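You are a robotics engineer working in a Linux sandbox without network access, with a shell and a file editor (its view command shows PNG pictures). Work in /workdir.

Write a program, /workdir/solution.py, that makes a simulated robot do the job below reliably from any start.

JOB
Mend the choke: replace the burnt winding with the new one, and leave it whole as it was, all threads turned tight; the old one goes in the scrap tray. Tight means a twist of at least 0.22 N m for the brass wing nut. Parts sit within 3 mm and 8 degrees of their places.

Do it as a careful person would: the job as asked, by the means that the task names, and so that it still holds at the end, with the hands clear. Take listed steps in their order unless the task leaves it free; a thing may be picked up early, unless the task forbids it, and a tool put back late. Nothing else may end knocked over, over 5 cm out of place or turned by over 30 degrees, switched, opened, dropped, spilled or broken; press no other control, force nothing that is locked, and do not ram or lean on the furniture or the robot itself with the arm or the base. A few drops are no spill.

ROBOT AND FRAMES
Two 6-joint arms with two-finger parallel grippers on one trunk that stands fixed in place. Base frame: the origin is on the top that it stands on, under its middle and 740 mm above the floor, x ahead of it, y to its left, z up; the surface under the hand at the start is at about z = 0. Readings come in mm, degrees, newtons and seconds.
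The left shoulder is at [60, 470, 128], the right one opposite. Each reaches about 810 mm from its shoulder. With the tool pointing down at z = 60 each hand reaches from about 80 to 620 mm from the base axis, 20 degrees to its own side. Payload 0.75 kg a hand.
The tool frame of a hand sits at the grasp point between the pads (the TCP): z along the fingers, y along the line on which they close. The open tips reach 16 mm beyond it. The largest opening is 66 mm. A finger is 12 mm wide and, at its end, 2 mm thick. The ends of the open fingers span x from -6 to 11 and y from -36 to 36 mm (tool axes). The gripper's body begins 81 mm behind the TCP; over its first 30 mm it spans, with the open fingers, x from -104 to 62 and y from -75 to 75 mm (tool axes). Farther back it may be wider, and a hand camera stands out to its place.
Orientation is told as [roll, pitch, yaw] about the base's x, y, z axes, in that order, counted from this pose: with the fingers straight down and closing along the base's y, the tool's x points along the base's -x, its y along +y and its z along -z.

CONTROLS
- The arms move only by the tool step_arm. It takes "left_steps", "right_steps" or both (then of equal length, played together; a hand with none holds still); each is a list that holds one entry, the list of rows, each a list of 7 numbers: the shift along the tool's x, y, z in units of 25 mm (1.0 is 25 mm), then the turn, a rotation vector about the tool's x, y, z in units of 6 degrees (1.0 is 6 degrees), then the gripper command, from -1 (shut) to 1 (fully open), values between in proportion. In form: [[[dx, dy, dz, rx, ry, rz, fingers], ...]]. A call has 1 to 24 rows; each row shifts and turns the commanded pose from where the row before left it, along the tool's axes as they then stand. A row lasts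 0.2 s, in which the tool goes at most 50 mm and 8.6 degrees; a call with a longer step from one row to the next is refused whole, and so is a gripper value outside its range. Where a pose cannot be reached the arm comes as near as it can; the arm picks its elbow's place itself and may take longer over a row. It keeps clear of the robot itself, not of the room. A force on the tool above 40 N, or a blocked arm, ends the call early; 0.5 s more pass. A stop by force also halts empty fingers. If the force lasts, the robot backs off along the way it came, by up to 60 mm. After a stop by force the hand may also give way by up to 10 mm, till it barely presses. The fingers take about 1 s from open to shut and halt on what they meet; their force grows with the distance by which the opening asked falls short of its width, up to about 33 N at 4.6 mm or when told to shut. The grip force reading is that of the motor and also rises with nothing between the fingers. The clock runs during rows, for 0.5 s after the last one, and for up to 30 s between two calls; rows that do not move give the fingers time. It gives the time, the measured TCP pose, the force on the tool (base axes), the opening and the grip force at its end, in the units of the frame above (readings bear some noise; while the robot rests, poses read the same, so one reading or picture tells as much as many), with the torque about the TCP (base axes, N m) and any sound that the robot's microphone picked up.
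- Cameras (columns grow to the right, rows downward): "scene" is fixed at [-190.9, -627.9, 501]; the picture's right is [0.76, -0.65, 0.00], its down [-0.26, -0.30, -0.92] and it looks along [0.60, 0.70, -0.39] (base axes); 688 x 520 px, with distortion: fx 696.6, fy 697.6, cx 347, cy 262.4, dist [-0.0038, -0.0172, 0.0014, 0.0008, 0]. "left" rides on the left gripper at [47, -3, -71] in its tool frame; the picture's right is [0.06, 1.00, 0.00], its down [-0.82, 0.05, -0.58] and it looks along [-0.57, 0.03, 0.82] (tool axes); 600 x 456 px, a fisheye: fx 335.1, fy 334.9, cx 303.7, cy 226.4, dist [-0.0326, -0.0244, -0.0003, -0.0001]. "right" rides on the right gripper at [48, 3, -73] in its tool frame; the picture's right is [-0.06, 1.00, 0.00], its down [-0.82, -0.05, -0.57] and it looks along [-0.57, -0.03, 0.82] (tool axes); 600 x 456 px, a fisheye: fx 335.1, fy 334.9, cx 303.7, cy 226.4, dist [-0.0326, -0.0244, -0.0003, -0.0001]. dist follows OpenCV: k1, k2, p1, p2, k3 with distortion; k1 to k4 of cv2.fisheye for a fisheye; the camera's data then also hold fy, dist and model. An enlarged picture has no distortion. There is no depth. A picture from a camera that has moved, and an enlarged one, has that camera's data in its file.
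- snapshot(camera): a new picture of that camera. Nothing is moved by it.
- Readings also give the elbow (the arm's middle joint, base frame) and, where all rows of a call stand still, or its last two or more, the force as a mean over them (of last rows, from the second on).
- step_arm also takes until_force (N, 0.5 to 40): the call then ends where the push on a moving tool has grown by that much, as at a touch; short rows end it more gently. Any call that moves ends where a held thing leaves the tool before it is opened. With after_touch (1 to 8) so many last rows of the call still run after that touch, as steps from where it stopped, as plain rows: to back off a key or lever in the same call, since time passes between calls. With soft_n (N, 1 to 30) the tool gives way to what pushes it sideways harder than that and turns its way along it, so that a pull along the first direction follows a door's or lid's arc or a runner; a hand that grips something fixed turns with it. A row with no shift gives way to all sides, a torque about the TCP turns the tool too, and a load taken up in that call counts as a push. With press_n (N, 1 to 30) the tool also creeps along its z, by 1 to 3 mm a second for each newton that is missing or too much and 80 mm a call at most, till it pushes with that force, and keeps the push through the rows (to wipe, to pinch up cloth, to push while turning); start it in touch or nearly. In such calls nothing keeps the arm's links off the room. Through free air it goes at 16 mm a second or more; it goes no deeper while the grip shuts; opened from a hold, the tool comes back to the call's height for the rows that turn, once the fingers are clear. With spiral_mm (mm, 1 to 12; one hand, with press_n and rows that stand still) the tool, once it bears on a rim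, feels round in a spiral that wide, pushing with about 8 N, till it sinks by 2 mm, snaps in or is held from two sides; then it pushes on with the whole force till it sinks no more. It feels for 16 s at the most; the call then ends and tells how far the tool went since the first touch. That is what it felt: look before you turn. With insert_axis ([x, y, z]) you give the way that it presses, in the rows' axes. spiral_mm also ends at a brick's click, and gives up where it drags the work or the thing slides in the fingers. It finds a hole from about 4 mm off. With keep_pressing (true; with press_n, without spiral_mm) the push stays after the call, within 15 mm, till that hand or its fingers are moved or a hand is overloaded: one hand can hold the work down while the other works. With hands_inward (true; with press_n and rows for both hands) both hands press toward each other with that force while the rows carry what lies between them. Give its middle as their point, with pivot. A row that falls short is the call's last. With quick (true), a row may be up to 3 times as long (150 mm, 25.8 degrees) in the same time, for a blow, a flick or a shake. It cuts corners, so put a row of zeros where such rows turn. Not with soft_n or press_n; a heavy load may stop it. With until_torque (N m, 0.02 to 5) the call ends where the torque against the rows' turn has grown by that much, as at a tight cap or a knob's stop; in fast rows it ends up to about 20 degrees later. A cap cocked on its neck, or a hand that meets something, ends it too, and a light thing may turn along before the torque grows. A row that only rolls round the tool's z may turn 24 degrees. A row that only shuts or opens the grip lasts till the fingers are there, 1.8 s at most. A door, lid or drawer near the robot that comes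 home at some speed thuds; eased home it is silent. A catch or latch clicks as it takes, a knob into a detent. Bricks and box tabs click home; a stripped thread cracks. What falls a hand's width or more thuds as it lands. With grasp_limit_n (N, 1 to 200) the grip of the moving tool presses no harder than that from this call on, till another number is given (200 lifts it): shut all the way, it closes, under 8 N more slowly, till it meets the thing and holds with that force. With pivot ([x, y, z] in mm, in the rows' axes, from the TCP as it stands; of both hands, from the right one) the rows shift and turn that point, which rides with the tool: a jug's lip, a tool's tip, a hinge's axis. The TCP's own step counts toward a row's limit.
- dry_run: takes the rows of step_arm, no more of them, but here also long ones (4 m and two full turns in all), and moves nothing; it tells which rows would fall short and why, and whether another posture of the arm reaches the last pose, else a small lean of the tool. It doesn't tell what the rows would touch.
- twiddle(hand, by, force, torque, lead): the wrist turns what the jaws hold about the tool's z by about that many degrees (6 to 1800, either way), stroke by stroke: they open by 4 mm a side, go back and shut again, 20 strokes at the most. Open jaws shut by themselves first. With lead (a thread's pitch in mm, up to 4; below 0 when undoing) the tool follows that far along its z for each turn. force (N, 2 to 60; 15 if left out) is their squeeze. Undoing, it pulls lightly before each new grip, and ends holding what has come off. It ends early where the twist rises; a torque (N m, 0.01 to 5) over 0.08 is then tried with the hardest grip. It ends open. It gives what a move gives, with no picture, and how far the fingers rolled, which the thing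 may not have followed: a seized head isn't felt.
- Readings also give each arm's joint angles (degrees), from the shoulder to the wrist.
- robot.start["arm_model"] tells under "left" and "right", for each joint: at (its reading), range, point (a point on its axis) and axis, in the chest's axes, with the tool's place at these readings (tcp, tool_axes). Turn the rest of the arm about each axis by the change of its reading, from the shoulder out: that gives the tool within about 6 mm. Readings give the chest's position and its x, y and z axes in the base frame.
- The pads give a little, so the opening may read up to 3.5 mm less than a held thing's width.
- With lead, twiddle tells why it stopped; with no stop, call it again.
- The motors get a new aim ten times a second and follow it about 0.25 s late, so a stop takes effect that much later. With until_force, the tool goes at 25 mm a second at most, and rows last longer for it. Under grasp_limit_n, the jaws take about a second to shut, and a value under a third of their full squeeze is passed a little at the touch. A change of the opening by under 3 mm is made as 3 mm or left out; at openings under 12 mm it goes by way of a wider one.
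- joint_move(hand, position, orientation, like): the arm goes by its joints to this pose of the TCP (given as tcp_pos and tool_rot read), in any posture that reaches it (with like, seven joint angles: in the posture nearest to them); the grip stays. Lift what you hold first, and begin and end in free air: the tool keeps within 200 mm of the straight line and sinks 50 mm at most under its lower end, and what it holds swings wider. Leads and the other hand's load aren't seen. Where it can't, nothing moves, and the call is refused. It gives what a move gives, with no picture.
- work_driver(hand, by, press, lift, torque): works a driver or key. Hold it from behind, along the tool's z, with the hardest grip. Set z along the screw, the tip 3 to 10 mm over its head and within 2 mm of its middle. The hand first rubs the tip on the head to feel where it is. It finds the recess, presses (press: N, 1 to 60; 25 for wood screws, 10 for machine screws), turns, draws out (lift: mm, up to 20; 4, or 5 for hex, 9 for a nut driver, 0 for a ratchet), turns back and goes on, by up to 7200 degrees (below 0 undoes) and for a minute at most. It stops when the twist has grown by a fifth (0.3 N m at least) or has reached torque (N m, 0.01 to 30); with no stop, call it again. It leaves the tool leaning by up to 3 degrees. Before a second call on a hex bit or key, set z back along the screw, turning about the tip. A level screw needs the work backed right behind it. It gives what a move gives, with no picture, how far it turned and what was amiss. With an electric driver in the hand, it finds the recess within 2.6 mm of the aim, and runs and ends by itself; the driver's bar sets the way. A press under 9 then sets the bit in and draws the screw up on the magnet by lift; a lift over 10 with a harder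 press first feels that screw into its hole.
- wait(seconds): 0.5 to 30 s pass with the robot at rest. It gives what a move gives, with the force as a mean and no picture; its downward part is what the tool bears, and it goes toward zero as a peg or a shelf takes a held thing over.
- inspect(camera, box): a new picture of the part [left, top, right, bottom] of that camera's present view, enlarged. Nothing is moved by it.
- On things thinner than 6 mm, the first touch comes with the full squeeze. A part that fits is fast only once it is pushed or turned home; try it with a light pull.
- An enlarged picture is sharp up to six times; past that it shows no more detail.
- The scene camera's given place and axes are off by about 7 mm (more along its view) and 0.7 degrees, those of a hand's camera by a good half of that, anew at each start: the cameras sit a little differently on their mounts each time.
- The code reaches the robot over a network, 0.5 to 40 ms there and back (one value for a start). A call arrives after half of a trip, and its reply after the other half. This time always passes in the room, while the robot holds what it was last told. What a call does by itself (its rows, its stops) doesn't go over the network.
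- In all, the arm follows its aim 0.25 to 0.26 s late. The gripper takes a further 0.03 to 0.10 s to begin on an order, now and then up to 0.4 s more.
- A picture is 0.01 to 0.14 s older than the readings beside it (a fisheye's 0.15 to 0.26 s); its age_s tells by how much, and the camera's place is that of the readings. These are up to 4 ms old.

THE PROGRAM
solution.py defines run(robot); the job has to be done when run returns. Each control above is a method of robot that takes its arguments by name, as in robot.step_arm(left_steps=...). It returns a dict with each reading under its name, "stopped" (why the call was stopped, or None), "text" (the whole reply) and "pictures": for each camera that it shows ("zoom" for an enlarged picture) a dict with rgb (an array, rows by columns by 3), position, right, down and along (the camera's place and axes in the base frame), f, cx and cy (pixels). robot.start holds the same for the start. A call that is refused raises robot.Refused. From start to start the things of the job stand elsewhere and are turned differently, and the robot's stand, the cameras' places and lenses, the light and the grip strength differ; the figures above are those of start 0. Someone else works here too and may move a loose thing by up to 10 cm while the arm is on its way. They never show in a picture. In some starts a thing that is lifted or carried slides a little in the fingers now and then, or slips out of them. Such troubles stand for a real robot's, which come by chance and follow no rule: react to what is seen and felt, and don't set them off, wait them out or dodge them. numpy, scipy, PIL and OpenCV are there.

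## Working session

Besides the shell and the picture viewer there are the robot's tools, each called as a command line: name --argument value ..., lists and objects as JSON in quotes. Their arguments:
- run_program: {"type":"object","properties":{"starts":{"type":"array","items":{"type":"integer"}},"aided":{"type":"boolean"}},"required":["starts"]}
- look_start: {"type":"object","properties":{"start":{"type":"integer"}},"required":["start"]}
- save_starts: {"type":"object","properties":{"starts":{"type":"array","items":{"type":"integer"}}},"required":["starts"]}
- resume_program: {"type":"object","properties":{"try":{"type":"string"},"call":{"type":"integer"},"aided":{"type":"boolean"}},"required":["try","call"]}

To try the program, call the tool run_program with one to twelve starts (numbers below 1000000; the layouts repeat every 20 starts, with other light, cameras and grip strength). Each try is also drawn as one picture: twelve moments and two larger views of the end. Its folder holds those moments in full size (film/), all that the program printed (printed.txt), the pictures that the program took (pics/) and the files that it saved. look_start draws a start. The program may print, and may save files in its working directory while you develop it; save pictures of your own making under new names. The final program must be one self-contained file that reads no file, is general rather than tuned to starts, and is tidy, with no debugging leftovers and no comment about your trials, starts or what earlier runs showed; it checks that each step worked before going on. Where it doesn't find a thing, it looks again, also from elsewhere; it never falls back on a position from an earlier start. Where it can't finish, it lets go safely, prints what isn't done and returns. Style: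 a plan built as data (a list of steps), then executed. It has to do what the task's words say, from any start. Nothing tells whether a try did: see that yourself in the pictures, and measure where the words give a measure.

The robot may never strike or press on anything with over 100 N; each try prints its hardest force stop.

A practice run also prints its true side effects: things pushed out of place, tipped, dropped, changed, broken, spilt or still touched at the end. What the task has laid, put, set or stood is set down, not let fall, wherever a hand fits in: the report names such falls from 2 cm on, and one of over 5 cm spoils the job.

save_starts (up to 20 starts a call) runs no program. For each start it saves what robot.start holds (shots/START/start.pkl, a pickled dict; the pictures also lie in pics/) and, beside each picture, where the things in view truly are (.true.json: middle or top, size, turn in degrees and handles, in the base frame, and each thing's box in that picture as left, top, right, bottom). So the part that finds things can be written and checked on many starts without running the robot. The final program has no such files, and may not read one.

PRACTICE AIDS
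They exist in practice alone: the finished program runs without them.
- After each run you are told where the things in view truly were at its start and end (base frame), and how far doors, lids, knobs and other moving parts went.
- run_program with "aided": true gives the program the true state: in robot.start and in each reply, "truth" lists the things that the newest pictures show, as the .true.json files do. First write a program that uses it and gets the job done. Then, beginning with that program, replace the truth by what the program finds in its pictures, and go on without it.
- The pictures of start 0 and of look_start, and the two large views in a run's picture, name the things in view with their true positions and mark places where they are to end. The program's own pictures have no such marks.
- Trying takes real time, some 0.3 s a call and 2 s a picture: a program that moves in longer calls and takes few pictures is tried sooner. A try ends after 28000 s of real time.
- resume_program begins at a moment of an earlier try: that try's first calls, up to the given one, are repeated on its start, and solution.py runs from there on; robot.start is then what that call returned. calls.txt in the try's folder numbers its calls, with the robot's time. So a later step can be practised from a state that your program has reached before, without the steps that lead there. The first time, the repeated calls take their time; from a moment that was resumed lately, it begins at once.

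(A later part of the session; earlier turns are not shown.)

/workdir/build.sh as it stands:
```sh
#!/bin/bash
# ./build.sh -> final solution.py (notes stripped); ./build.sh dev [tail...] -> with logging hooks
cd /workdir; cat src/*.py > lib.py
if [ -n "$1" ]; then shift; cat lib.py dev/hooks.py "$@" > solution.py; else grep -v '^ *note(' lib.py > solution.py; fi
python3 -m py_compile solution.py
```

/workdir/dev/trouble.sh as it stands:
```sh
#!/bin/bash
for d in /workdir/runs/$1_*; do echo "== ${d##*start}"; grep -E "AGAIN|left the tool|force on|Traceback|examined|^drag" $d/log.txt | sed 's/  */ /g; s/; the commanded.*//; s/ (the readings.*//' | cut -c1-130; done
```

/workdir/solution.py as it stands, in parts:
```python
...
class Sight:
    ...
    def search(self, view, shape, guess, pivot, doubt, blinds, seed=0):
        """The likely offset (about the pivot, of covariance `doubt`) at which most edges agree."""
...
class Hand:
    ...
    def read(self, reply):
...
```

```bash
cd /workdir; cp final_v1.py solution.py; dev/trouble.sh 034 | cut -c1-100
```

```text
== 118
== 131
AGAIN the fingers missed the right nut
== 133
== 135
== 136
 !! 480 step_arm stopped in row 8 (left hand): the held thing left the tool
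AGAIN the left hand was stopped
 examined yoke 0.71 0.71 o081.jpg err [ 1.1 -2. 0.7] ttilt 0 at [222.9 82.8 0.7] yaw -0.5 tilt 0.3
== 138
 !! 495 step_arm stopped in row 9 (left hand): the held thing left the tool
AGAIN the left hand was stopped
 examined bar 0.90 0.90 o091.jpg err [-0.5 0.1 1.7] ttilt 0 at [236.7 150.8 2.2] yaw 84.6 tilt 1.1
AGAIN the fingers missed the right nut
== 139
== 140
 !! 412 step_arm stopped in row 7 (left hand): the held thing left the tool
AGAIN the left hand was stopped
 examined yoke 0.84 0.84 o074.jpg err [0.4 0.8 1. ] ttilt 0 at [475.6 194.8 1. ] yaw -89.4 tilt 2.4
== 141
 !! 305 step_arm stopped in row 10 (left hand): the held thing left the tool
AGAIN the left hand was stopped
 examined bar 0.78 0.78 o051.jpg err [ 0.3 -0.6 0.1] ttilt 0 at [368.1 59.9 96.6] yaw -91.9 tilt 1.3
== 142
== 143
== 144
AGAIN the yoke is not seen at its place
 examined yoke 0.77 0.77 o080.jpg err [1.3 1.8 3.9] ttilt 0 at [402.3 311.5 3.9] yaw 175.4 tilt 5.0
```

```bash
cd /workdir; cmp solution.py final_v1.py && echo "solution = final_v1"; rm -rf src_v6; cp -r src src_v6; python3 - <<'E'
import glob,re,numpy as np,collections
G=collections.defaultdict(list); TW=collections.defaultdict(list); Z=[]; TQ=[]
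for f in sorted(glob.glob('runs/034_*/log.txt')):
    L=[l for l in open(f).read().split('\n') if not l.startswith('   drive')]; step=None; last=None; tq=None; i=0
    while i<len(L):
        l=L[i]
        if l.startswith('STEP') or l.startswith('END'):
            if step and step.startswith('tighten'): Z.append(last); TQ.append(tq)
            step=l[5:].split(' call')[0]
        m=re.search(r'see \w+ nut .* at \[\s*\S+\s+\S+\s+([\d.]+)',l)
        if m: last=float(m.group(1))
        m=re.search(r'stroke .*\[\s*\S+\s+\S+\s+(\S+)\s*\]',l)
        if m: tq=float(m.group(1).rstrip(']'))
        m=re.match(r'\s+glance (.*?) (\d\.\d+) ([\d.]+)',l)
        if m:
            n=re.match(r'\s+glance (.*?) (\d\.\d+) ([\d.]+)',L[i+1])
            if n and n[1]==m[1]: TW[m[1]].append(float(n[2])-float(m[2])); i+=1
            else: G[(step,m[1])].append((float(m[2]),float(m[3])))
        i+=1
for k,v in G.items():
    v=np.array(v); print(k,len(v),'score',v[:,0].min(),np.median(v[:,0]),'amount',v[:,1].min().round(),v[:,1].max().round())
for k,v in TW.items(): print('twin margin',k,len(v),round(min(v),2),round(float(np.median(v)),2))
print('nut z',min(Z),max(Z),'last torque',min(TQ),max(TQ))
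E
```

```text
solution = final_v1
('seat yoke', 'new winding') 12 score 0.6 0.76 amount 17.0 32.0
('seat bar', 'yoke') 12 score 0.0 0.0 amount 0.0 0.0
('check new winding', 'new winding') 12 score 0.69 0.73 amount 105.0 118.0
('seat left bush', 'bar') 12 score 0.74 0.815 amount 132.0 191.0
('seat left nut', 'left bush') 12 score 0.7 0.775 amount 42.0 48.0
('seat right bush', 'bar') 12 score 0.75 0.81 amount 105.0 138.0
('seat right nut', 'right bush') 12 score 0.69 0.805 amount 39.0 47.0
('check new winding burnt winding', 'new winding') 12 score 0.68 0.73 amount 105.0 119.0
('check new winding burnt winding', 'burnt winding') 12 score 0.67 0.72 amount 56.0 73.0
twin margin burnt winding 15 0.14 0.19
twin margin new winding 18 0.12 0.19
twin margin yoke 21 0.01 0.02
nut z 113.8 115.7 last torque 0.51 0.72
```

```bash
cd /workdir; ./build.sh; python3 dev/lint.py; cp solution.py final_v2.py; grep -n -E "note\(|truth|open\(|pickle|import " solution.py; sed -n 1,32p solution.py; diff final_v1.py solution.py | grep '^>' | cut -c3- | sed -n 1,215p
```

```text
7:import math
8:from functools import lru_cache
9:from itertools import cycle, islice, product
11:import cv2
12:import numpy as np
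13:from scipy.spatial import ConvexHull
14:from scipy.spatial.transform import Rotation
"""Mend the choke: take it apart, swap the burnt winding for the new one, put it together again.

The arms' readings are some degrees off, so every step is guided by the hand cameras: wire models of the
choke and its parts are fitted to the edges in the pictures.  Lengths are in mm, angles in degrees, and a
pose is a 4 x 4 matrix.  A part's origin is the middle of its underside, with x along the choke.
"""
import math
from functools import lru_cache
from itertools import cycle, islice, product

import cv2
import numpy as np
from scipy.spatial import ConvexHull
from scipy.spatial.transform import Rotation


class Failed(Exception):
    """A step cannot be finished."""


    """Something is not as it was thought to be: the robot looks round and begins the step anew."""


# ---------------------------------------------------------------- poses

DOWN = np.diag([-1.0, 1.0, -1.0])       # the tool's axes with the fingers straight down
norm = np.linalg.norm


def turn(vector):
    return Rotation.from_rotvec(vector, degrees=True).as_matrix()
        self.evidence, self.shape, self.ground, self.bare = evidence, shape, ground, False
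        barred = at_robots_feet | self.bare & (self.ground.height(p, 8) > 0)
                - 0.02 * (sunk - 3).clip(0) + 0.005 * sunk.clip(None, 0) - len(self.evidence) * barred)
    def poses(self, last, count=4, bare=False):
        """The likeliest poses; with `bare`, only those on the bare table."""
        if not self.evidence:
            return [last]
        self.bare = bare
    def shoulder(self):
        return apply(self.errors.terms(self.index)[0], self.chain.points[1])

        tips, shoulder = apply(T, TIPS), self.shoulder()
        self.undone, self.confirmed = 0.0, False
    def covers(self, other):
        """Whether its place on the choke is above the other part's."""
        return self.seat[2, 3] > other.seat[2, 3] and abs(self.seat[0, 3] - other.seat[0, 3]) < 100

    def found(self, T):
        """Takes in that it was seen at this pose, which it may fit upside down or end for end."""
        T = self.turned(T, [180 * (T[2, 2] < 0 and self.shape is not NUT), 0, 0])
        T = self.turned(T, [0, 0, 180 * (T[:3, 0] @ self.T[:3, 0] < 0)])
        self.T, self.lost = raised(T, max(0, -1 - self.shape.bottom(T))), False

LIKELY, SURE = 0.55, 0.66               # shares of a part's edges found in the pictures
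        self.choke, self.blocked = None, []
    def aboard(self):
        return [part for part in self.parts.values() if self.seated(part) and not part.hand]

    def base(self, part):
        """The part that this one is to rest on, or None."""
        return max((other for other in self.aboard() if part.covers(other)), key=lambda p: p.T[2, 3], default=None)

    def at_goal(self, part):
        """Whether the part is where it is to end: the burnt winding in the tray, any other on the choke."""
        if part.shape is not BURNT_WINDING:
            return self.seated(part)
        return (abs(apply(inv(self.parts['tray'].T) @ part.T, part.shape.middle)) < [62, 37, 35]).all()

            aboard = {p: inv(self.choke) @ p.T for p in self.aboard()}
    def glance(self, hand, sight, part, T):
        """How well a part fits the pictures right at this pose."""
        fit = sight.fit(part.shape, T, T, spread(1, 1, 1.2, 0.7, 0.7, 1), self.blinds(hand, part))
        return fit

    def tell_apart(self, hand, sight, part):
        """Makes sure from close by that a part does not lie the other way that looks much the same."""
        for twin in () if self.seated(part) else part.twins(part.T)[1:]:
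            if self.glance(hand, sight, part, twin).score > self.glance(hand, sight, part, part.T).score + 0.06:
                part.T = twin
                raise Again(f'the {part.name} lies another way')

        shoulder = hand.shoulder()[:2]
    def sweep(self, points, back=20):
            hand = min(hands, key=lambda h: norm(h.shoulder() - point))
            tool = self.lookout(hand, point, swing, back, 225)
    def rummage(self, part, points):
        """The search for a lost part in pictures of these points."""
        return Rummage(evidence, part.shape, Ground(self.things(*[hand.part for hand in self.hands]), 5))
    def leads(self, part):
        """Yields lists of guesses at a lost part: round about its last pose, right there, anywhere on the table."""
        def around(T):
            guesses = self.rummage(part, [apply(T, part.shape.middle)] * 3).poses(T)
            near = part.seat is not None and norm(gap(guesses[0], self.choke)[:2]) < STUD_X + 30
            return guesses + [self.choke @ part.seat] if near else guesses
        yield around(part.T)
        yield [part.T]
        table = self.rummage(part, TABLE)
        yield from map(around, table.poses(part.T, 1, True) + table.poses(part.T, 3))

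    def examine(self, part, guesses):
        """Looks closely at the first guess; gives the score and the pose of the one that fits best."""
        point, looks = apply(guesses[0], part.shape.middle), []
        return score, T

    def seek(self, part):
        """The score and the pose of a lost part's first sure sighting, else of its first likely or its best."""
        sightings = []
        for guesses in self.leads(part):
            sightings.append(self.examine(part, guesses))
            if sightings[-1][0] > SURE:
                return sightings[-1]
        return max(sightings, key=lambda found: min(found[0], LIKELY))
            elif part.lost:
                score, T = self.seek(part)
                if score > LIKELY:
                    part.found(T)
    def over(self, part, T):
            return raised(T, 14)
    def approach(self, part, T):
        """The pose from which a part is let down to T, so high that a long one may arrive tipped in the fingers."""
        return raised(self.over(part, T), max(0, part.shape.radius - 40) / 3 if part.aloft(T) else 34)

    def postures(self, hand, grip, part, T, ground, arriving=False):
        lifted = self.approach(part, T) if arriving else self.over(part, T)
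        return self.reach(hand, (T @ grip, self.hover(hand, part, T, grip), lifted @ grip), ground)
            here = self.postures(hand, grip, part, T, ground, True)
        reaches = [norm((places - hand.shoulder())[:, :2], axis=1) for hand in hands]
        blocked = sum(norm(places - place, axis=1) < part.shape.radius + 50 for place in self.blocked)
            cost += 1000 * between_arms + 80 * shunned + 150 * cramped + 500 * blocked
            self.tell_apart(hand, self.observe(hand, part), part)
        hand.part, part.hand, part.held, part.confirmed = part, hand, inv(hand.tool()) @ part.T, False
            if norm(miss[:2]) + swing < 0.5 and miss[2] < 5 and norm(miss[3:5]) < 1.2:
        """Lowers a part onto the choke, minding that what it is to rest on is still there.  Where it catches,
        it is aimed a little to the other side."""
        hand, over, base, aim = part.hand, self.over(part, T), self.base(part), np.eye(4)
        self.travel(hand, self.approach(part, T) @ inv(part.held))
        if base and not base.confirmed:
            fit = self.glance(hand, self.observe(hand, part, at_choke=True), base, base.T)
            if fit.amount > 24 and fit.score < 0.48:
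                return self.confirm(base)
            self.line_up(part, aim @ over)
            if all(self.lower(part, aim @ T, z) < 3.2 for z in stages):
                self.release(part)
                if base and part.T[2, 3] < T[2, 3] - 4.8:
                    self.confirm(base)
                return
            astray = gap(part.where(), aim @ T)[:3] * [1, 1, 0]
            aim = pose(-0.4 * astray / norm(astray))
        self.travel(hand, self.approach(part, T) @ inv(part.held))
            self.blocked.append(T[:3, 3])
    def empty_hands(self):
        for hand in self.hands:
            if hand.part:
                self.park(hand.part)

    def confirm(self, part):
        """Seeks a part that does not show where it was put.  Only a sure sighting elsewhere moves it."""
        self.empty_hands()
        part.lost = True
        score, T = self.seek(part)
        away = norm(apply(T, part.shape.middle) - apply(part.T, part.shape.middle))
        if score > SURE and away > 5 + np.ptp(part.shape.points, axis=0).min() / 2:
            part.found(T)
            raise Again(f'the {part.name} has left its place')
        if score < 0.45:
            raise Failed(f'the {part.name} is not to be seen')
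        part.lost, part.confirmed = False, True

    def gives_way(self, hand):
        """Pulls lightly at what the hand grips; tells whether it came along."""
        before = hand.tool()
        for far in (6, 11):
            hand.drive([hand.posture(raised(before, far))], 5, False)
            if hand.tool()[2, 3] > before[2, 3] + 2.2:
                return True
        hand.relax()
        return False

        if nut.undone < 1.5:
                if self.gives_way(hand):
        tray = flat(self.parts['tray'].T)
        self.bring(part, [tray @ pose([0, 0, 4], yaw=yaw) for yaw in (0, 180, 90, -90)], lambda: self.at_goal(part))
        """Puts a part in its place on the choke, a nut on top of its thread; first parks whatever is in the way."""
            return norm(miss[:2, 3]) < 2.5 and -4.8 - thread < miss[2, 3] < 2.8 and tilt_of(miss) < 4
        thread = (THREAD_Z - NUT_Z) * (part.shape is NUT)
        seat = raised(self.choke @ part.seat, thread)
        for other in sorted(self.parts.values(), key=lambda p: (not p.hand, -p.T[2, 3])):
            if other is not part and not in_place() and (other.hand or other.aloft() and other.covers(part)):
                self.park(other)
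        nut.undone = 0.0
        if not NUT_Z - 1.5 < nut.T[2, 3] < NUT_Z + 3:
            self.confirm(self.base(nut))
            raise Again(f'the {nut.name} does not bear on its bush')

    def check(self, *parts):
        """Looks from the side whether these parts are still where they were put."""
        unseen = list(parts)
        while unseen:
            part = unseen[0]
            point = apply(part.T, part.shape.middle)
            for hand, sight in self.sweep([point] * 3, 110):
                hand.zoom(sight, point, 230)
                fits = [self.glance(hand, sight, other, other.T) for other in unseen]
                unseen = [other for other, fit in zip(unseen, fits) if fit.score < 0.64 or fit.amount < 10]
                if part not in unseen:
                    break
            else:
                self.confirm(unseen.pop(0))
        self.empty_hands()
    def carry_out(self, plan):
        """Does the steps in turn.  After a trouble it looks round, then takes up the step again, or goes back
        to an earlier one whose part has left its place."""
        self.done, troubles, shaken = 0, [0] * len(plan), False
        while self.done < len(plan):
                if shaken:
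                    for k, (step, *names) in enumerate(plan[:self.done]):
                        if step in ('scrap', 'seat') and not self.at_goal(self.parts[names[0]]):
                            self.done = min(self.done, k)
                step, *names = plan[self.done]
                getattr(self, step)(*[self.parts[name] for name in names])
                self.done, shaken = self.done + 1, False
                troubles[self.done] += 1
                shaken = plan[self.done] != ('survey',)
                if troubles[self.done] == 12:
                    raise Failed(trouble) from None
        ('seat', 'new winding'), ('seat', 'yoke'), ('seat', 'bar'), ('check', 'new winding'),
        ('check', 'new winding', 'burnt winding'), ('clear',)]
    try:
        job.carry_out(PLAN)
        print('The choke is mended.')
    except Exception as why:            # whatever went wrong, the hands have to be freed
        print(f'Stopped: {why}.  Not done:', ', '.join(' '.join(step) for step in PLAN[job.done:]))
            job.carry_out([('clear',)])
        except Failed as why:
            print(f'The hands are not clear: {why}.')
```

```bash
cd /workdir; cmp solution.py final_v2.py && echo "solution = final_v2"; ls runs | grep -E "start2[0-9][0-9]$" | wc -l
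```

```text
solution = final_v2
0
```

run_program --starts '[212,213,214,215,216,217,218,219,220,221,222,225]' --aided false

```text
start 212: the program ran to its end; ended at 1473 s after 963 calls; force stops 0; side effects: none; picture: runs/035_start212/film.png
truly, at the start (base frame, mm): winding middle [370.0, 22.0, 49.0], turned -90.0 degrees; winding middle [418.0, 120.0, 23.0], turned 171.0 degrees; winding middle [370.0, -82.0, 49.0], turned -90.0 degrees; laminated iron yoke middle [370.0, -30.0, 85.0], turned -90.0 degrees; clamp bar middle [370.0, -30.0, 101.0], turned -90.0 degrees; white insulating bush middle [370.0, 56.0, 109.0], turned -90.0 degrees; white insulating bush middle [370.0, -116.0, 109.0], turned -90.0 degrees; brass wing nut middle [370.0, 56.0, 124.0], turned -90.0 degrees; brass wing nut middle [370.0, -116.0, 124.0], turned -90.0 degrees; burnt winding middle [370.0, -30.0, 49.0], turned -90.0 degrees; scrap tray top [430.0, -300.0, 4.0], turned -90.0 degrees; choke core middle [370.0, -30.0, 64.0], turned -90.0 degrees; scrap tray middle [430.0, -300.0, 16.0], turned -90.0 degrees
truly, at the end (base frame, mm): winding middle [369.0, 23.0, 49.0], turned -90.0 degrees; winding middle [370.0, -29.0, 49.0], turned 90.0 degrees; winding middle [370.0, -81.0, 49.0], turned -90.0 degrees; laminated iron yoke middle [369.0, -30.0, 85.0], turned -90.0 degrees; clamp bar middle [369.0, -30.0, 100.0], turned -89.0 degrees; white insulating bush middle [369.0, 56.0, 109.0], turned -90.0 degrees; white insulating bush middle [370.0, -116.0, 109.0], turned -90.0 degrees; brass wing nut middle [369.0, 57.0, 124.0], turned -144.0 degrees; brass wing nut middle [370.0, -115.0, 124.0], turned -169.0 degrees; burnt winding middle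 [430.0, -300.0, 27.0], turned -90.0 degrees; scrap tray top [430.0, -300.0, 4.0], turned -90.0 degrees; scrap tray middle [430.0, -300.0, 16.0], turned -90.0 degrees; choke core middle [370.0, -29.0, 64.0], turned -90.0 degrees
The choke is mended.

start 213: the program ran to its end; ended at 1657 s after 1093 calls; force stops 0; side effects: none; picture: runs/035_start213/film.png
truly, at the start (base frame, mm): winding middle [370.0, 122.0, 49.0], turned -90.0 degrees; winding middle [537.0, 67.0, 23.0], turned 11.0 degrees; winding middle [370.0, 18.0, 49.0], turned -90.0 degrees; laminated iron yoke middle [370.0, 70.0, 85.0], turned -90.0 degrees; clamp bar middle [370.0, 70.0, 101.0], turned -90.0 degrees; white insulating bush middle [370.0, 156.0, 109.0], turned -90.0 degrees; white insulating bush middle [370.0, -16.0, 109.0], turned -90.0 degrees; brass wing nut middle [370.0, 156.0, 124.0], turned -90.0 degrees; brass wing nut middle [370.0, -16.0, 124.0], turned -90.0 degrees; burnt winding middle [370.0, 70.0, 49.0], turned -90.0 degrees; scrap tray top [430.0, -200.0, 4.0], turned -90.0 degrees; choke core middle [370.0, 70.0, 64.0], turned -90.0 degrees; scrap tray middle [430.0, -200.0, 16.0], turned -90.0 degrees
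truly, at the end (base frame, mm): winding middle [369.0, 122.0, 49.0], turned -90.0 degrees; winding middle [370.0, 69.0, 49.0], turned 90.0 degrees; winding middle [369.0, 18.0, 49.0], turned -90.0 degrees; laminated iron yoke middle [369.0, 70.0, 85.0], turned -90.0 degrees; clamp bar middle [369.0, 69.0, 100.0], turned -90.0 degrees; white insulating bush middle [369.0, 156.0, 109.0], turned -67.0 degrees; white insulating bush middle [369.0, -17.0, 109.0], turned -90.0 degrees; brass wing nut middle [370.0, 156.0, 124.0], turned 168.0 degrees; brass wing nut middle [369.0, -16.0, 124.0], turned 180.0 degrees; burnt winding middle [430.0, -204.0, 27.0], turned -90.0 degrees; scrap tray top [430.0, -200.0, 4.0], turned -90.0 degrees; scrap tray middle [430.0, -200.0, 16.0], turned -90.0 degrees; choke core middle [369.0, 70.0, 64.0], turned -90.0 degrees; cream pole wedge middle [404.0, -735.0, 34.0], turned 2.0 degrees
The choke is mended.

start 214: the program ran to its end; ended at 1414 s after 951 calls; force stops 0; side effects: none; picture: runs/035_start214/film.png
truly, at the start (base frame, mm): winding middle [320.0, 72.0, 49.0], turned -90.0 degrees; winding middle [457.0, 173.0, 23.0], turned -73.0 degrees; winding middle [320.0, -32.0, 49.0], turned -90.0 degrees; laminated iron yoke middle [320.0, 20.0, 85.0], turned -90.0 degrees; clamp bar middle [320.0, 20.0, 101.0], turned -90.0 degrees; white insulating bush middle [320.0, 106.0, 109.0], turned -90.0 degrees; white insulating bush middle [320.0, -66.0, 109.0], turned -90.0 degrees; brass wing nut middle [320.0, 106.0, 124.0], turned -90.0 degrees; brass wing nut middle [320.0, -66.0, 124.0], turned -90.0 degrees; burnt winding middle [320.0, 20.0, 49.0], turned -90.0 degrees; scrap tray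 top [380.0, -250.0, 4.0], turned -90.0 degrees; choke core middle [320.0, 20.0, 64.0], turned -90.0 degrees; scrap tray middle [380.0, -250.0, 16.0], turned -90.0 degrees
truly, at the end (base frame, mm): winding middle [320.0, 72.0, 49.0], turned -90.0 degrees; winding middle [320.0, 19.0, 49.0], turned -90.0 degrees; winding middle [320.0, -32.0, 49.0], turned -90.0 degrees; laminated iron yoke middle [320.0, 20.0, 85.0], turned -90.0 degrees; clamp bar middle [319.0, 20.0, 100.0], turned -90.0 degrees; white insulating bush middle [320.0, 105.0, 109.0], turned -90.0 degrees; white insulating bush middle [320.0, -66.0, 109.0], turned -93.0 degrees; brass wing nut middle [320.0, 106.0, 124.0], turned -155.0 degrees; brass wing nut middle [319.0, -66.0, 124.0], turned 179.0 degrees; burnt winding middle [380.0, -250.0, 27.0], turned -90.0 degrees; scrap tray top [380.0, -250.0, 4.0], turned -90.0 degrees; scrap tray middle [380.0, -250.0, 16.0], turned -90.0 degrees; choke core middle [320.0, 20.0, 64.0], turned -90.0 degrees
The choke is mended.

start 215: the program ran to its end; ended at 1559 s after 1068 calls; force stops 0; side effects: none; picture: runs/035_start215/film.png
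truly, at the start (base frame, mm): winding middle [370.0, 122.0, 49.0], turned -90.0 degrees; winding middle [477.0, 105.0, 23.0], turned -114.0 degrees; winding middle [370.0, 18.0, 49.0], turned -90.0 degrees; laminated iron yoke middle [370.0, 70.0, 85.0], turned -90.0 degrees; clamp bar middle [370.0, 70.0, 101.0], turned -90.0 degrees; white insulating bush middle [370.0, 156.0, 109.0], turned -90.0 degrees; white insulating bush middle [370.0, -16.0, 109.0], turned -90.0 degrees; brass wing nut middle [370.0, 156.0, 124.0], turned -90.0 degrees; brass wing nut middle [370.0, -16.0, 124.0], turned -90.0 degrees; burnt winding middle [370.0, 70.0, 49.0], turned -90.0 degrees; scrap tray top [430.0, -200.0, 4.0], turned -90.0 degrees; scrap tray middle [430.0, -200.0, 16.0], turned -90.0 degrees; choke core middle [370.0, 70.0, 64.0], turned -90.0 degrees
truly, at the end (base frame, mm): winding middle [368.0, 122.0, 49.0], turned -90.0 degrees; winding middle [369.0, 70.0, 49.0], turned -90.0 degrees; winding middle [369.0, 18.0, 49.0], turned -90.0 degrees; laminated iron yoke middle [368.0, 70.0, 85.0], turned -90.0 degrees; clamp bar middle [368.0, 69.0, 100.0], turned -90.0 degrees; white insulating bush middle [368.0, 155.0, 109.0], turned -89.0 degrees; white insulating bush middle [369.0, -16.0, 109.0], turned -89.0 degrees; brass wing nut middle [368.0, 156.0, 124.0], turned 157.0 degrees; brass wing nut middle [369.0, -16.0, 124.0], turned 176.0 degrees; burnt winding middle [429.0, -198.0, 27.0], turned -90.0 degrees; scrap tray top [430.0, -200.0, 4.0], turned -90.0 degrees; scrap tray middle [430.0, -200.0, 16.0], turned -90.0 degrees; choke core middle [369.0, 70.0, 64.0], turned -90.0 degrees; cream pole wedge middle [404.0, -735.0, 34.0], turned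 2.0 degrees
The choke is mended.

start 216: the program ran to its end; ended at 1514 s after 989 calls; force stops 0; side effects: none; picture: runs/035_start216/film.png
truly, at the start (base frame, mm): winding middle [370.0, 122.0, 49.0], turned -90.0 degrees; winding middle [405.0, 265.0, 23.0], turned 83.0 degrees; winding middle [370.0, 18.0, 49.0], turned -90.0 degrees; laminated iron yoke middle [370.0, 70.0, 85.0], turned -90.0 degrees; clamp bar middle [370.0, 70.0, 101.0], turned -90.0 degrees; white insulating bush middle [370.0, 156.0, 109.0], turned -90.0 degrees; white insulating bush middle [370.0, -16.0, 109.0], turned -90.0 degrees; brass wing nut middle [370.0, 156.0, 124.0], turned -90.0 degrees; brass wing nut middle [370.0, -16.0, 124.0], turned -90.0 degrees; burnt winding middle [370.0, 70.0, 49.0], turned -90.0 degrees; scrap tray top [430.0, -200.0, 4.0], turned -90.0 degrees; choke core middle [370.0, 70.0, 64.0], turned -90.0 degrees; scrap tray middle [430.0, -200.0, 16.0], turned -90.0 degrees
truly, at the end (base frame, mm): winding middle [370.0, 122.0, 49.0], turned -90.0 degrees; winding middle [371.0, 70.0, 49.0], turned 90.0 degrees; winding middle [371.0, 18.0, 49.0], turned -90.0 degrees; laminated iron yoke middle [370.0, 70.0, 85.0], turned -90.0 degrees; clamp bar middle [370.0, 69.0, 100.0], turned -90.0 degrees; white insulating bush middle [371.0, 155.0, 109.0], turned -90.0 degrees; white insulating bush middle [371.0, -16.0, 109.0], turned -90.0 degrees; brass wing nut middle [370.0, 156.0, 124.0], turned 175.0 degrees; brass wing nut middle [371.0, -16.0, 124.0], turned -144.0 degrees; burnt winding middle [430.0, -200.0, 27.0], turned -90.0 degrees; scrap tray top [430.0, -200.0, 4.0], turned -90.0 degrees; scrap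 tray middle [430.0, -200.0, 16.0], turned -90.0 degrees; choke core middle [370.0, 70.0, 64.0], turned -90.0 degrees; cream pole wedge middle [404.0, -735.0, 34.0], turned 2.0 degrees
The choke is mended.

start 217: the program ran to its end; ended at 1359 s after 906 calls; force stops 0; side effects: none; picture: runs/035_start217/film.png
truly, at the start (base frame, mm): winding middle [320.0, 72.0, 49.0], turned -90.0 degrees; winding middle [408.0, 129.0, 23.0], turned -9.0 degrees; winding middle [320.0, -32.0, 49.0], turned -90.0 degrees; laminated iron yoke middle [320.0, 20.0, 85.0], turned -90.0 degrees; clamp bar middle [320.0, 20.0, 101.0], turned -90.0 degrees; white insulating bush middle [320.0, 106.0, 109.0], turned -90.0 degrees; white insulating bush middle [320.0, -66.0, 109.0], turned -90.0 degrees; brass wing nut middle [320.0, 106.0, 124.0], turned -90.0 degrees; brass wing nut middle [320.0, -66.0, 124.0], turned -90.0 degrees; burnt winding middle [320.0, 20.0, 49.0], turned -90.0 degrees; scrap tray top [380.0, -250.0, 4.0], turned -90.0 degrees; scrap tray middle [380.0, -250.0, 16.0], turned -90.0 degrees; choke core middle [320.0, 20.0, 64.0], turned -90.0 degrees
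truly, at the end (base frame, mm): winding middle [319.0, 73.0, 49.0], turned -90.0 degrees; winding middle [319.0, 21.0, 49.0], turned 90.0 degrees; winding middle [319.0, -31.0, 49.0], turned -90.0 degrees; laminated iron yoke middle [319.0, 20.0, 85.0], turned -90.0 degrees; clamp bar middle [319.0, 20.0, 100.0], turned -89.0 degrees; white insulating bush middle [318.0, 107.0, 109.0], turned -90.0 degrees; white insulating bush middle [320.0, -66.0, 109.0], turned -90.0 degrees; brass wing nut middle [319.0, 107.0, 124.0], turned 158.0 degrees; brass wing nut middle [320.0, -65.0, 124.0], turned -133.0 degrees; burnt winding middle [379.0, -250.0, 27.0], turned -90.0 degrees; scrap tray top [380.0, -250.0, 4.0], turned -90.0 degrees; scrap tray middle [380.0, -250.0, 16.0], turned -90.0 degrees; choke core middle [319.0, 21.0, 64.0], turned -90.0 degrees
The choke is mended.

start 218: the program ran to its end; ended at 1385 s after 929 calls; force stops 0; side effects: none; picture: runs/035_start218/film.png
truly, at the start (base frame, mm): winding middle [370.0, 122.0, 49.0], turned -90.0 degrees; winding middle [345.0, 231.0, 23.0], turned -20.0 degrees; winding middle [370.0, 18.0, 49.0], turned -90.0 degrees; laminated iron yoke middle [370.0, 70.0, 85.0], turned -90.0 degrees; clamp bar middle [370.0, 70.0, 101.0], turned -90.0 degrees; white insulating bush middle [370.0, 156.0, 109.0], turned -90.0 degrees; white insulating bush middle [370.0, -16.0, 109.0], turned -90.0 degrees; brass wing nut middle [370.0, 156.0, 124.0], turned -90.0 degrees; brass wing nut middle [370.0, -16.0, 124.0], turned -90.0 degrees; burnt winding middle [370.0, 70.0, 49.0], turned -90.0 degrees; scrap tray top [430.0, -200.0, 4.0], turned -90.0 degrees; choke core middle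 [370.0, 70.0, 64.0], turned -90.0 degrees; scrap tray middle [430.0, -200.0, 16.0], turned -90.0 degrees
truly, at the end (base frame, mm): winding middle [368.0, 122.0, 49.0], turned -90.0 degrees; winding middle [368.0, 70.0, 49.0], turned -90.0 degrees; winding middle [369.0, 18.0, 49.0], turned -90.0 degrees; laminated iron yoke middle [369.0, 70.0, 85.0], turned -90.0 degrees; clamp bar middle [368.0, 69.0, 100.0], turned -90.0 degrees; white insulating bush middle [368.0, 156.0, 109.0], turned -89.0 degrees; white insulating bush middle [369.0, -16.0, 109.0], turned -90.0 degrees; brass wing nut middle [368.0, 156.0, 124.0], turned -142.0 degrees; brass wing nut middle [369.0, -16.0, 124.0], turned 57.0 degrees; burnt winding middle [428.0, -207.0, 27.0], turned -90.0 degrees; scrap tray top [430.0, -200.0, 4.0], turned -90.0 degrees; scrap tray middle [430.0, -200.0, 16.0], turned -90.0 degrees; choke core middle [368.0, 70.0, 64.0], turned -90.0 degrees; cream pole wedge middle [404.0, -735.0, 34.0], turned 2.0 degrees
The choke is mended.

start 219: the program ran to its end; ended at 1450 s after 947 calls; force stops 0; side effects: none; picture: runs/035_start219/film.png
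truly, at the start (base frame, mm): winding middle [370.0, 122.0, 49.0], turned -90.0 degrees; winding middle [493.0, 195.0, 23.0], turned 80.0 degrees; winding middle [370.0, 18.0, 49.0], turned -90.0 degrees; laminated iron yoke middle [370.0, 70.0, 85.0], turned -90.0 degrees; clamp bar middle [370.0, 70.0, 101.0], turned -90.0 degrees; white insulating bush middle [370.0, 156.0, 109.0], turned -90.0 degrees; white insulating bush middle [370.0, -16.0, 109.0], turned -90.0 degrees; brass wing nut middle [370.0, 156.0, 124.0], turned -90.0 degrees; brass wing nut middle [370.0, -16.0, 124.0], turned -90.0 degrees; burnt winding middle [370.0, 70.0, 49.0], turned -90.0 degrees; scrap tray top [430.0, -200.0, 4.0], turned -90.0 degrees; choke core middle [370.0, 70.0, 64.0], turned -90.0 degrees; scrap tray middle [430.0, -200.0, 16.0], turned -90.0 degrees
truly, at the end (base frame, mm): winding middle [369.0, 122.0, 49.0], turned -90.0 degrees; winding middle [370.0, 69.0, 49.0], turned 90.0 degrees; winding middle [369.0, 18.0, 49.0], turned -90.0 degrees; laminated iron yoke middle [369.0, 70.0, 85.0], turned -90.0 degrees; clamp bar middle [369.0, 70.0, 100.0], turned -90.0 degrees; white insulating bush middle [369.0, 155.0, 109.0], turned -89.0 degrees; white insulating bush middle [370.0, -16.0, 109.0], turned -90.0 degrees; brass wing nut middle [369.0, 156.0, 124.0], turned 166.0 degrees; brass wing nut middle [370.0, -16.0, 124.0], turned 56.0 degrees; burnt winding middle [429.0, -206.0, 27.0], turned -90.0 degrees; scrap tray top [430.0, -200.0, 4.0], turned -90.0 degrees; scrap tray middle [430.0, -200.0, 16.0], turned -90.0 degrees; choke core middle [369.0, 70.0, 64.0], turned -90.0 degrees
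The choke is mended.

start 220: the program ran to its end; ended at 1529 s after 1001 calls; force stops 0; side effects: none; picture: runs/035_start220/film.png
truly, at the start (base frame, mm): winding middle [320.0, 72.0, 49.0], turned -90.0 degrees; winding middle [477.0, 78.0, 23.0], turned -111.0 degrees; winding middle [320.0, -32.0, 49.0], turned -90.0 degrees; laminated iron yoke middle [320.0, 20.0, 85.0], turned -90.0 degrees; clamp bar middle [320.0, 20.0, 101.0], turned -90.0 degrees; white insulating bush middle [320.0, 106.0, 109.0], turned -90.0 degrees; white insulating bush middle [320.0, -66.0, 109.0], turned -90.0 degrees; brass wing nut middle [320.0, 106.0, 124.0], turned -90.0 degrees; brass wing nut middle [320.0, -66.0, 124.0], turned -90.0 degrees; burnt winding middle [320.0, 20.0, 49.0], turned -90.0 degrees; scrap tray top [380.0, -250.0, 4.0], turned -90.0 degrees; choke core middle [320.0, 20.0, 64.0], turned -90.0 degrees; scrap tray middle [380.0, -250.0, 16.0], turned -90.0 degrees
truly, at the end (base frame, mm): winding middle [320.0, 72.0, 49.0], turned -90.0 degrees; winding middle [321.0, 19.0, 49.0], turned -90.0 degrees; winding middle [320.0, -32.0, 49.0], turned -90.0 degrees; laminated iron yoke middle [320.0, 20.0, 85.0], turned -90.0 degrees; clamp bar middle [320.0, 19.0, 100.0], turned -90.0 degrees; white insulating bush middle [320.0, 105.0, 109.0], turned -90.0 degrees; white insulating bush middle [321.0, -66.0, 109.0], turned -69.0 degrees; brass wing nut middle [320.0, 106.0, 124.0], turned 167.0 degrees; brass wing nut middle [320.0, -66.0, 124.0], turned -116.0 degrees; burnt winding middle [380.0, -249.0, 27.0], turned -90.0 degrees; scrap tray top [380.0, -250.0, 4.0], turned -90.0 degrees; scrap tray middle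 [380.0, -250.0, 16.0], turned -90.0 degrees; choke core middle [320.0, 20.0, 64.0], turned -90.0 degrees
The choke is mended.

start 221: the program ran to its end; ended at 1488 s after 990 calls; force stops 0; side effects: none; picture: runs/035_start221/film.png
truly, at the start (base frame, mm): winding middle [370.0, 122.0, 49.0], turned -90.0 degrees; winding middle [518.0, 341.0, 23.0], turned 123.0 degrees; winding middle [370.0, 18.0, 49.0], turned -90.0 degrees; laminated iron yoke middle [370.0, 70.0, 85.0], turned -90.0 degrees; clamp bar middle [370.0, 70.0, 101.0], turned -90.0 degrees; white insulating bush middle [370.0, 156.0, 109.0], turned -90.0 degrees; white insulating bush middle [370.0, -16.0, 109.0], turned -90.0 degrees; brass wing nut middle [370.0, 156.0, 124.0], turned -90.0 degrees; brass wing nut middle [370.0, -16.0, 124.0], turned -90.0 degrees; burnt winding middle [370.0, 70.0, 49.0], turned -90.0 degrees; scrap tray top [430.0, -200.0, 4.0], turned -90.0 degrees; choke core middle [370.0, 70.0, 64.0], turned -90.0 degrees; scrap tray middle [430.0, -200.0, 16.0], turned -90.0 degrees
truly, at the end (base frame, mm): winding middle [370.0, 121.0, 49.0], turned -90.0 degrees; winding middle [370.0, 69.0, 49.0], turned 90.0 degrees; winding middle [369.0, 17.0, 49.0], turned -90.0 degrees; laminated iron yoke middle [369.0, 69.0, 85.0], turned -90.0 degrees; clamp bar middle [369.0, 69.0, 100.0], turned -90.0 degrees; white insulating bush middle [370.0, 155.0, 109.0], turned -90.0 degrees; white insulating bush middle [369.0, -17.0, 109.0], turned -91.0 degrees; brass wing nut middle [370.0, 155.0, 124.0], turned 155.0 degrees; brass wing nut middle [369.0, -17.0, 124.0], turned -117.0 degrees; burnt winding middle [429.0, -201.0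, 27.0], turned -90.0 degrees; scrap tray top [430.0, -200.0, 4.0], turned -90.0 degrees; scrap tray middle [430.0, -200.0, 16.0], turned -90.0 degrees; choke core middle [369.0, 69.0, 64.0], turned -90.0 degrees; cream pole wedge middle [404.0, -735.0, 34.0], turned 2.0 degrees
The choke is mended.

start 222: the program ran to its end; ended at 1657 s after 1097 calls; force stops 0; side effects: none; picture: runs/035_start222/film.png
truly, at the start (base frame, mm): winding middle [370.0, 122.0, 49.0], turned -90.0 degrees; winding middle [230.0, 178.0, 23.0], turned -112.0 degrees; winding middle [370.0, 18.0, 49.0], turned -90.0 degrees; laminated iron yoke middle [370.0, 70.0, 85.0], turned -90.0 degrees; clamp bar middle [370.0, 70.0, 101.0], turned -90.0 degrees; white insulating bush middle [370.0, 156.0, 109.0], turned -90.0 degrees; white insulating bush middle [370.0, -16.0, 109.0], turned -90.0 degrees; brass wing nut middle [370.0, 156.0, 124.0], turned -90.0 degrees; brass wing nut middle [370.0, -16.0, 124.0], turned -90.0 degrees; burnt winding middle [370.0, 70.0, 49.0], turned -90.0 degrees; scrap tray top [430.0, -200.0, 4.0], turned -90.0 degrees; choke core middle [370.0, 70.0, 64.0], turned -90.0 degrees; scrap tray middle [430.0, -200.0, 16.0], turned -90.0 degrees
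truly, at the end (base frame, mm): winding middle [370.0, 121.0, 49.0], turned -91.0 degrees; winding middle [370.0, 69.0, 49.0], turned -91.0 degrees; winding middle [369.0, 17.0, 49.0], turned -91.0 degrees; laminated iron yoke middle [369.0, 70.0, 85.0], turned -91.0 degrees; clamp bar middle [369.0, 69.0, 100.0], turned -91.0 degrees; white insulating bush middle [370.0, 155.0, 109.0], turned -86.0 degrees; white insulating bush middle [368.0, -17.0, 109.0], turned -90.0 degrees; brass wing nut middle [370.0, 155.0, 124.0], turned -177.0 degrees; brass wing nut middle [368.0, -17.0, 124.0], turned 119.0 degrees; burnt winding middle [430.0, -202.0, 27.0], turned -90.0 degrees; scrap tray top [430.0, -200.0, 4.0], turned -90.0 degrees; scrap tray middle [430.0, -200.0, 16.0], turned -90.0 degrees; choke core middle [369.0, 69.0, 64.0], turned -91.0 degrees; cream pole wedge middle [404.0, -735.0, 34.0], turned 2.0 degrees
The choke is mended.

start 225: the program ran to its end; ended at 1393 s after 931 calls; force stops 0; side effects: none; picture: runs/035_start225/film.png
truly, at the start (base frame, mm): winding middle [270.0, 72.0, 49.0], turned -90.0 degrees; winding middle [412.0, 149.0, 23.0], turned -174.0 degrees; winding middle [270.0, -32.0, 49.0], turned -90.0 degrees; laminated iron yoke middle [270.0, 20.0, 85.0], turned -90.0 degrees; clamp bar middle [270.0, 20.0, 101.0], turned -90.0 degrees; white insulating bush middle [270.0, 106.0, 109.0], turned -90.0 degrees; white insulating bush middle [270.0, -66.0, 109.0], turned -90.0 degrees; brass wing nut middle [270.0, 106.0, 124.0], turned -90.0 degrees; brass wing nut middle [270.0, -66.0, 124.0], turned -90.0 degrees; burnt winding middle [270.0, 20.0, 49.0], turned -90.0 degrees; scrap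 tray top [330.0, -250.0, 4.0], turned -90.0 degrees; scrap tray middle [330.0, -250.0, 16.0], turned -90.0 degrees; choke core middle [270.0, 20.0, 64.0], turned -90.0 degrees
truly, at the end (base frame, mm): winding middle [270.0, 72.0, 49.0], turned -90.0 degrees; winding middle [270.0, 20.0, 49.0], turned 90.0 degrees; winding middle [270.0, -32.0, 49.0], turned -90.0 degrees; laminated iron yoke middle [270.0, 20.0, 85.0], turned -90.0 degrees; clamp bar middle [269.0, 20.0, 100.0], turned -90.0 degrees; white insulating bush middle [270.0, 105.0, 109.0], turned -66.0 degrees; white insulating bush middle [270.0, -66.0, 109.0], turned -90.0 degrees; brass wing nut middle [270.0, 106.0, 124.0], turned -140.0 degrees; brass wing nut middle [270.0, -66.0, 124.0], turned 180.0 degrees; burnt winding middle [329.0, -249.0, 27.0], turned -90.0 degrees; scrap tray top [330.0, -250.0, 4.0], turned -90.0 degrees; scrap tray middle [330.0, -250.0, 16.0], turned -90.0 degrees; choke core middle [270.0, 20.0, 64.0], turned -90.0 degrees
The choke is mended.
```

```bash
cd /workdir; cmp solution.py final_v2.py && echo "solution = final_v2"; ls runs/035_start213 runs/035_start213/film | tr '\n' ' '; echo; cut -d' ' -f4- runs/035_start*/calls.txt | sed 's/[0-9]\+/N/g' | sort | uniq -c | sort -rn | head -12 | cut -c1-170; for d in runs/035_start*; do echo "${d##*start}: $(cat $d/printed.txt | tr '\n' ' ') | $(grep -i -E 'left the tool|blocked|force' $d/calls.txt | cut -c1-110 | tr '\n' ';')"; done
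```

```text
solution = final_v2
runs/035_start213: calls.txt film film.png pics printed.txt solution.py  runs/035_start213/film: 00_0s.png 01_55s.png 02_102s.png 03_164s.png 04_261s.png 05_400s.png 06_551s.png 07_721s.png 08_892s.png 09_1101s.png 10_1357s.png 11_1657s.png 
   8311 step_arm
   2157 snapshot
   1397 inspect
212: The choke is mended.  | 
213: The choke is mended.  | 
214: The choke is mended.  | 
215: The choke is mended.  | 
216: The choke is mended.  | 
217: The choke is mended.  | 
218: The choke is mended.  | 
219: The choke is mended.  | 
220: The choke is mended.  | 
221: The choke is mended.  | 
222: The choke is mended.  | 
225: The choke is mended.  | 
```

View /workdir/runs/035_start213/film.png

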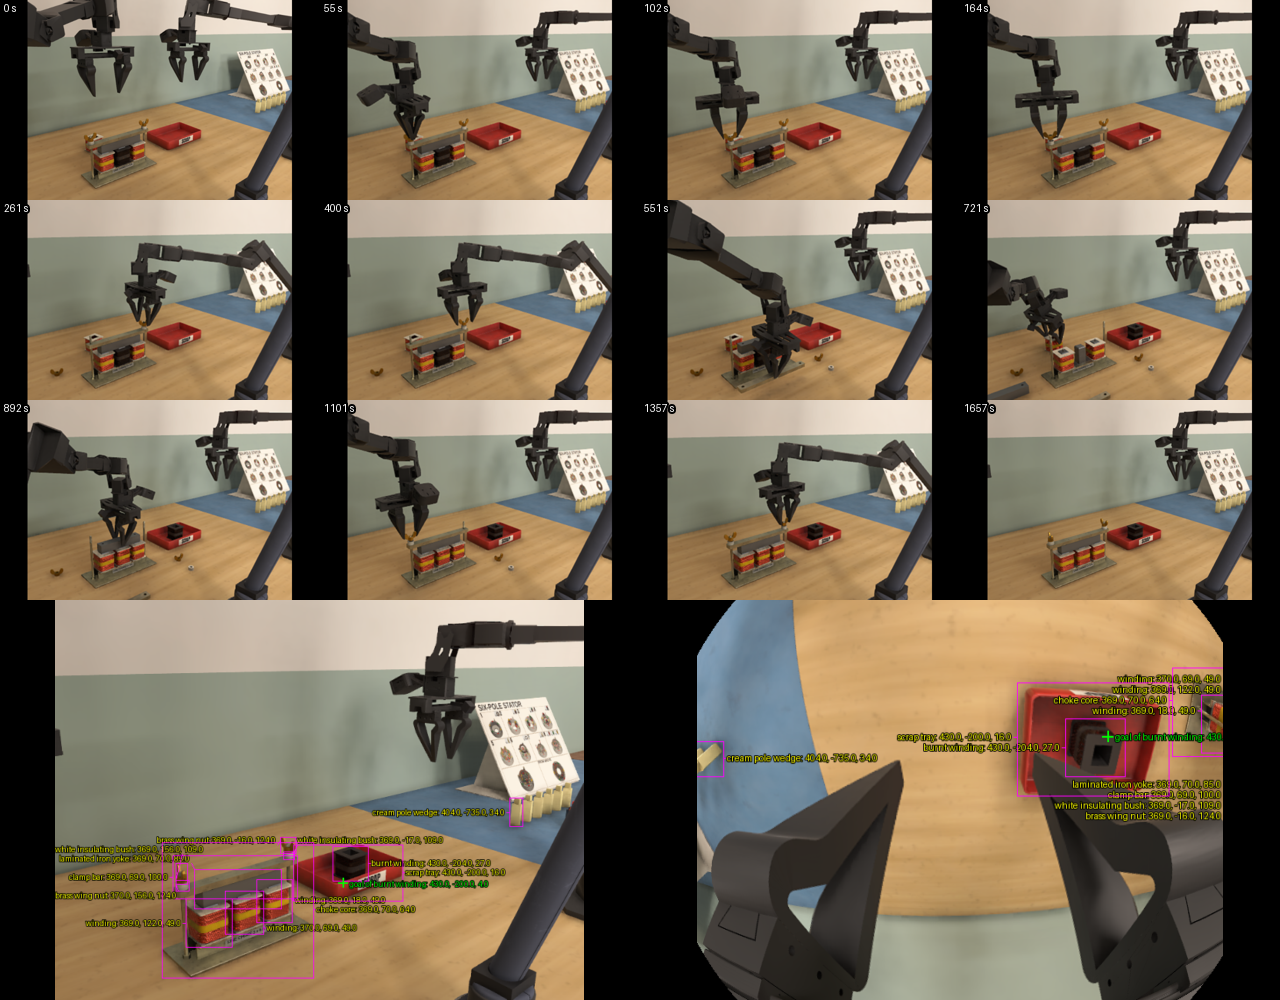

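```bash
cd /workdir; cat > dev/searches.py <<'E'
import glob,re,sys
for d in sorted(sum([glob.glob('/workdir/runs/%s_*'%a) for a in sys.argv[1:]],[])):
    C=[l.split() for l in open(d+'/calls.txt') if l.strip()]
    s=''.join({'step_arm':'m','snapshot':'S','inspect':'z'}[c[3]] for c in C)
    hits=[(m.start()+1,C[m.start()][1]) for m in re.finditer(r'(?:Sm{1,3}){3,}(?:Szm{1,3}){2}Sz',s) if m.start()>40]
    print(d.split('/')[-1],hits)
E
python3 dev/searches.py 034 035; ls runs/035_start213/pics | wc -l; ls runs/035_start213/pics | sed -n '1,4p;$p'
```

```text
034_start118 []
034_start131 []
034_start133 []
034_start135 []
034_start136 [(485, '754.1')]
034_start138 [(500, '756.4')]
034_start139 []
034_start140 [(417, '662.9')]
034_start141 [(310, '491.4')]
034_start142 []
034_start143 []
034_start144 [(458, '711.2')]
035_start212 []
035_start213 [(529, '819.8')]
035_start214 []
035_start215 []
035_start216 []
035_start217 []
035_start218 []
035_start219 []
035_start220 [(431, '677.5')]
035_start221 [(398, '635.1')]
035_start222 [(386, '616.1')]
035_start225 [(417, '644.2')]
644
000_left.json
000_left.png
000_right.json
000_right.png
998_right.png
```

```bash
cd /workdir && cmp solution.py final_v2.py && echo same && wc -l solution.py && ls runs | tail -20 && ls runs/035_start213 | head -20 && for s in 213 220 221 222 225; do echo == $s; cat runs/035_start$s/printed.txt | tail -5; done; cat dev/searches.py; cat dev/mont.py
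```

```text
same
1911 solution.py
034_start136
034_start138
034_start139
034_start140
034_start141
034_start142
034_start143
034_start144
035_start212
035_start213
035_start214
035_start215
035_start216
035_start217
035_start218
035_start219
035_start220
035_start221
035_start222
035_start225
calls.txt
film
film.png
pics
printed.txt
solution.py
== 213
The choke is mended.
== 220
The choke is mended.
== 221
The choke is mended.
== 222
The choke is mended.
== 225
The choke is mended.
import glob,re,sys
for d in sorted(sum([glob.glob('/workdir/runs/%s_*'%a) for a in sys.argv[1:]],[])):
    C=[l.split() for l in open(d+'/calls.txt') if l.strip()]
    s=''.join({'step_arm':'m','snapshot':'S','inspect':'z'}[c[3]] for c in C)
    hits=[(m.start()+1,C[m.start()][1]) for m in re.finditer(r'(?:Sm{1,3}){3,}(?:Szm{1,3}){2}Sz',s) if m.start()>40]
    print(d.split('/')[-1],hits)
import sys
from PIL import Image, ImageDraw
def mont(files, out='/tmp/m.png', cols=3, size=(600,456)):
    rows=(len(files)+cols-1)//cols
    M=Image.new('RGB',(size[0]*min(cols,len(files)),size[1]*rows))
    for i,f in enumerate(files):
        im=Image.open(f).convert('RGB'); k=min(size[0]/im.size[0],size[1]/im.size[1])
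        im=im.resize((int(im.size[0]*k),int(im.size[1]*k)),Image.LANCZOS)
        ImageDraw.Draw(im).text((3,3),f.split('/')[-1],fill=(0,255,0))
        M.paste(im,((i%cols)*size[0],(i//cols)*size[1]))
    M.save(out)
if __name__=='__main__':
    a=sys.argv[1:]; cols=3; size=(600,456)
    while a[0].startswith('-'):
        if a[0]=='-c': cols=int(a[1])
        if a[0]=='-s': size=tuple(int(v) for v in a[1].split('x'))
        a=a[2:]
    mont(a,cols=cols,size=size)
```

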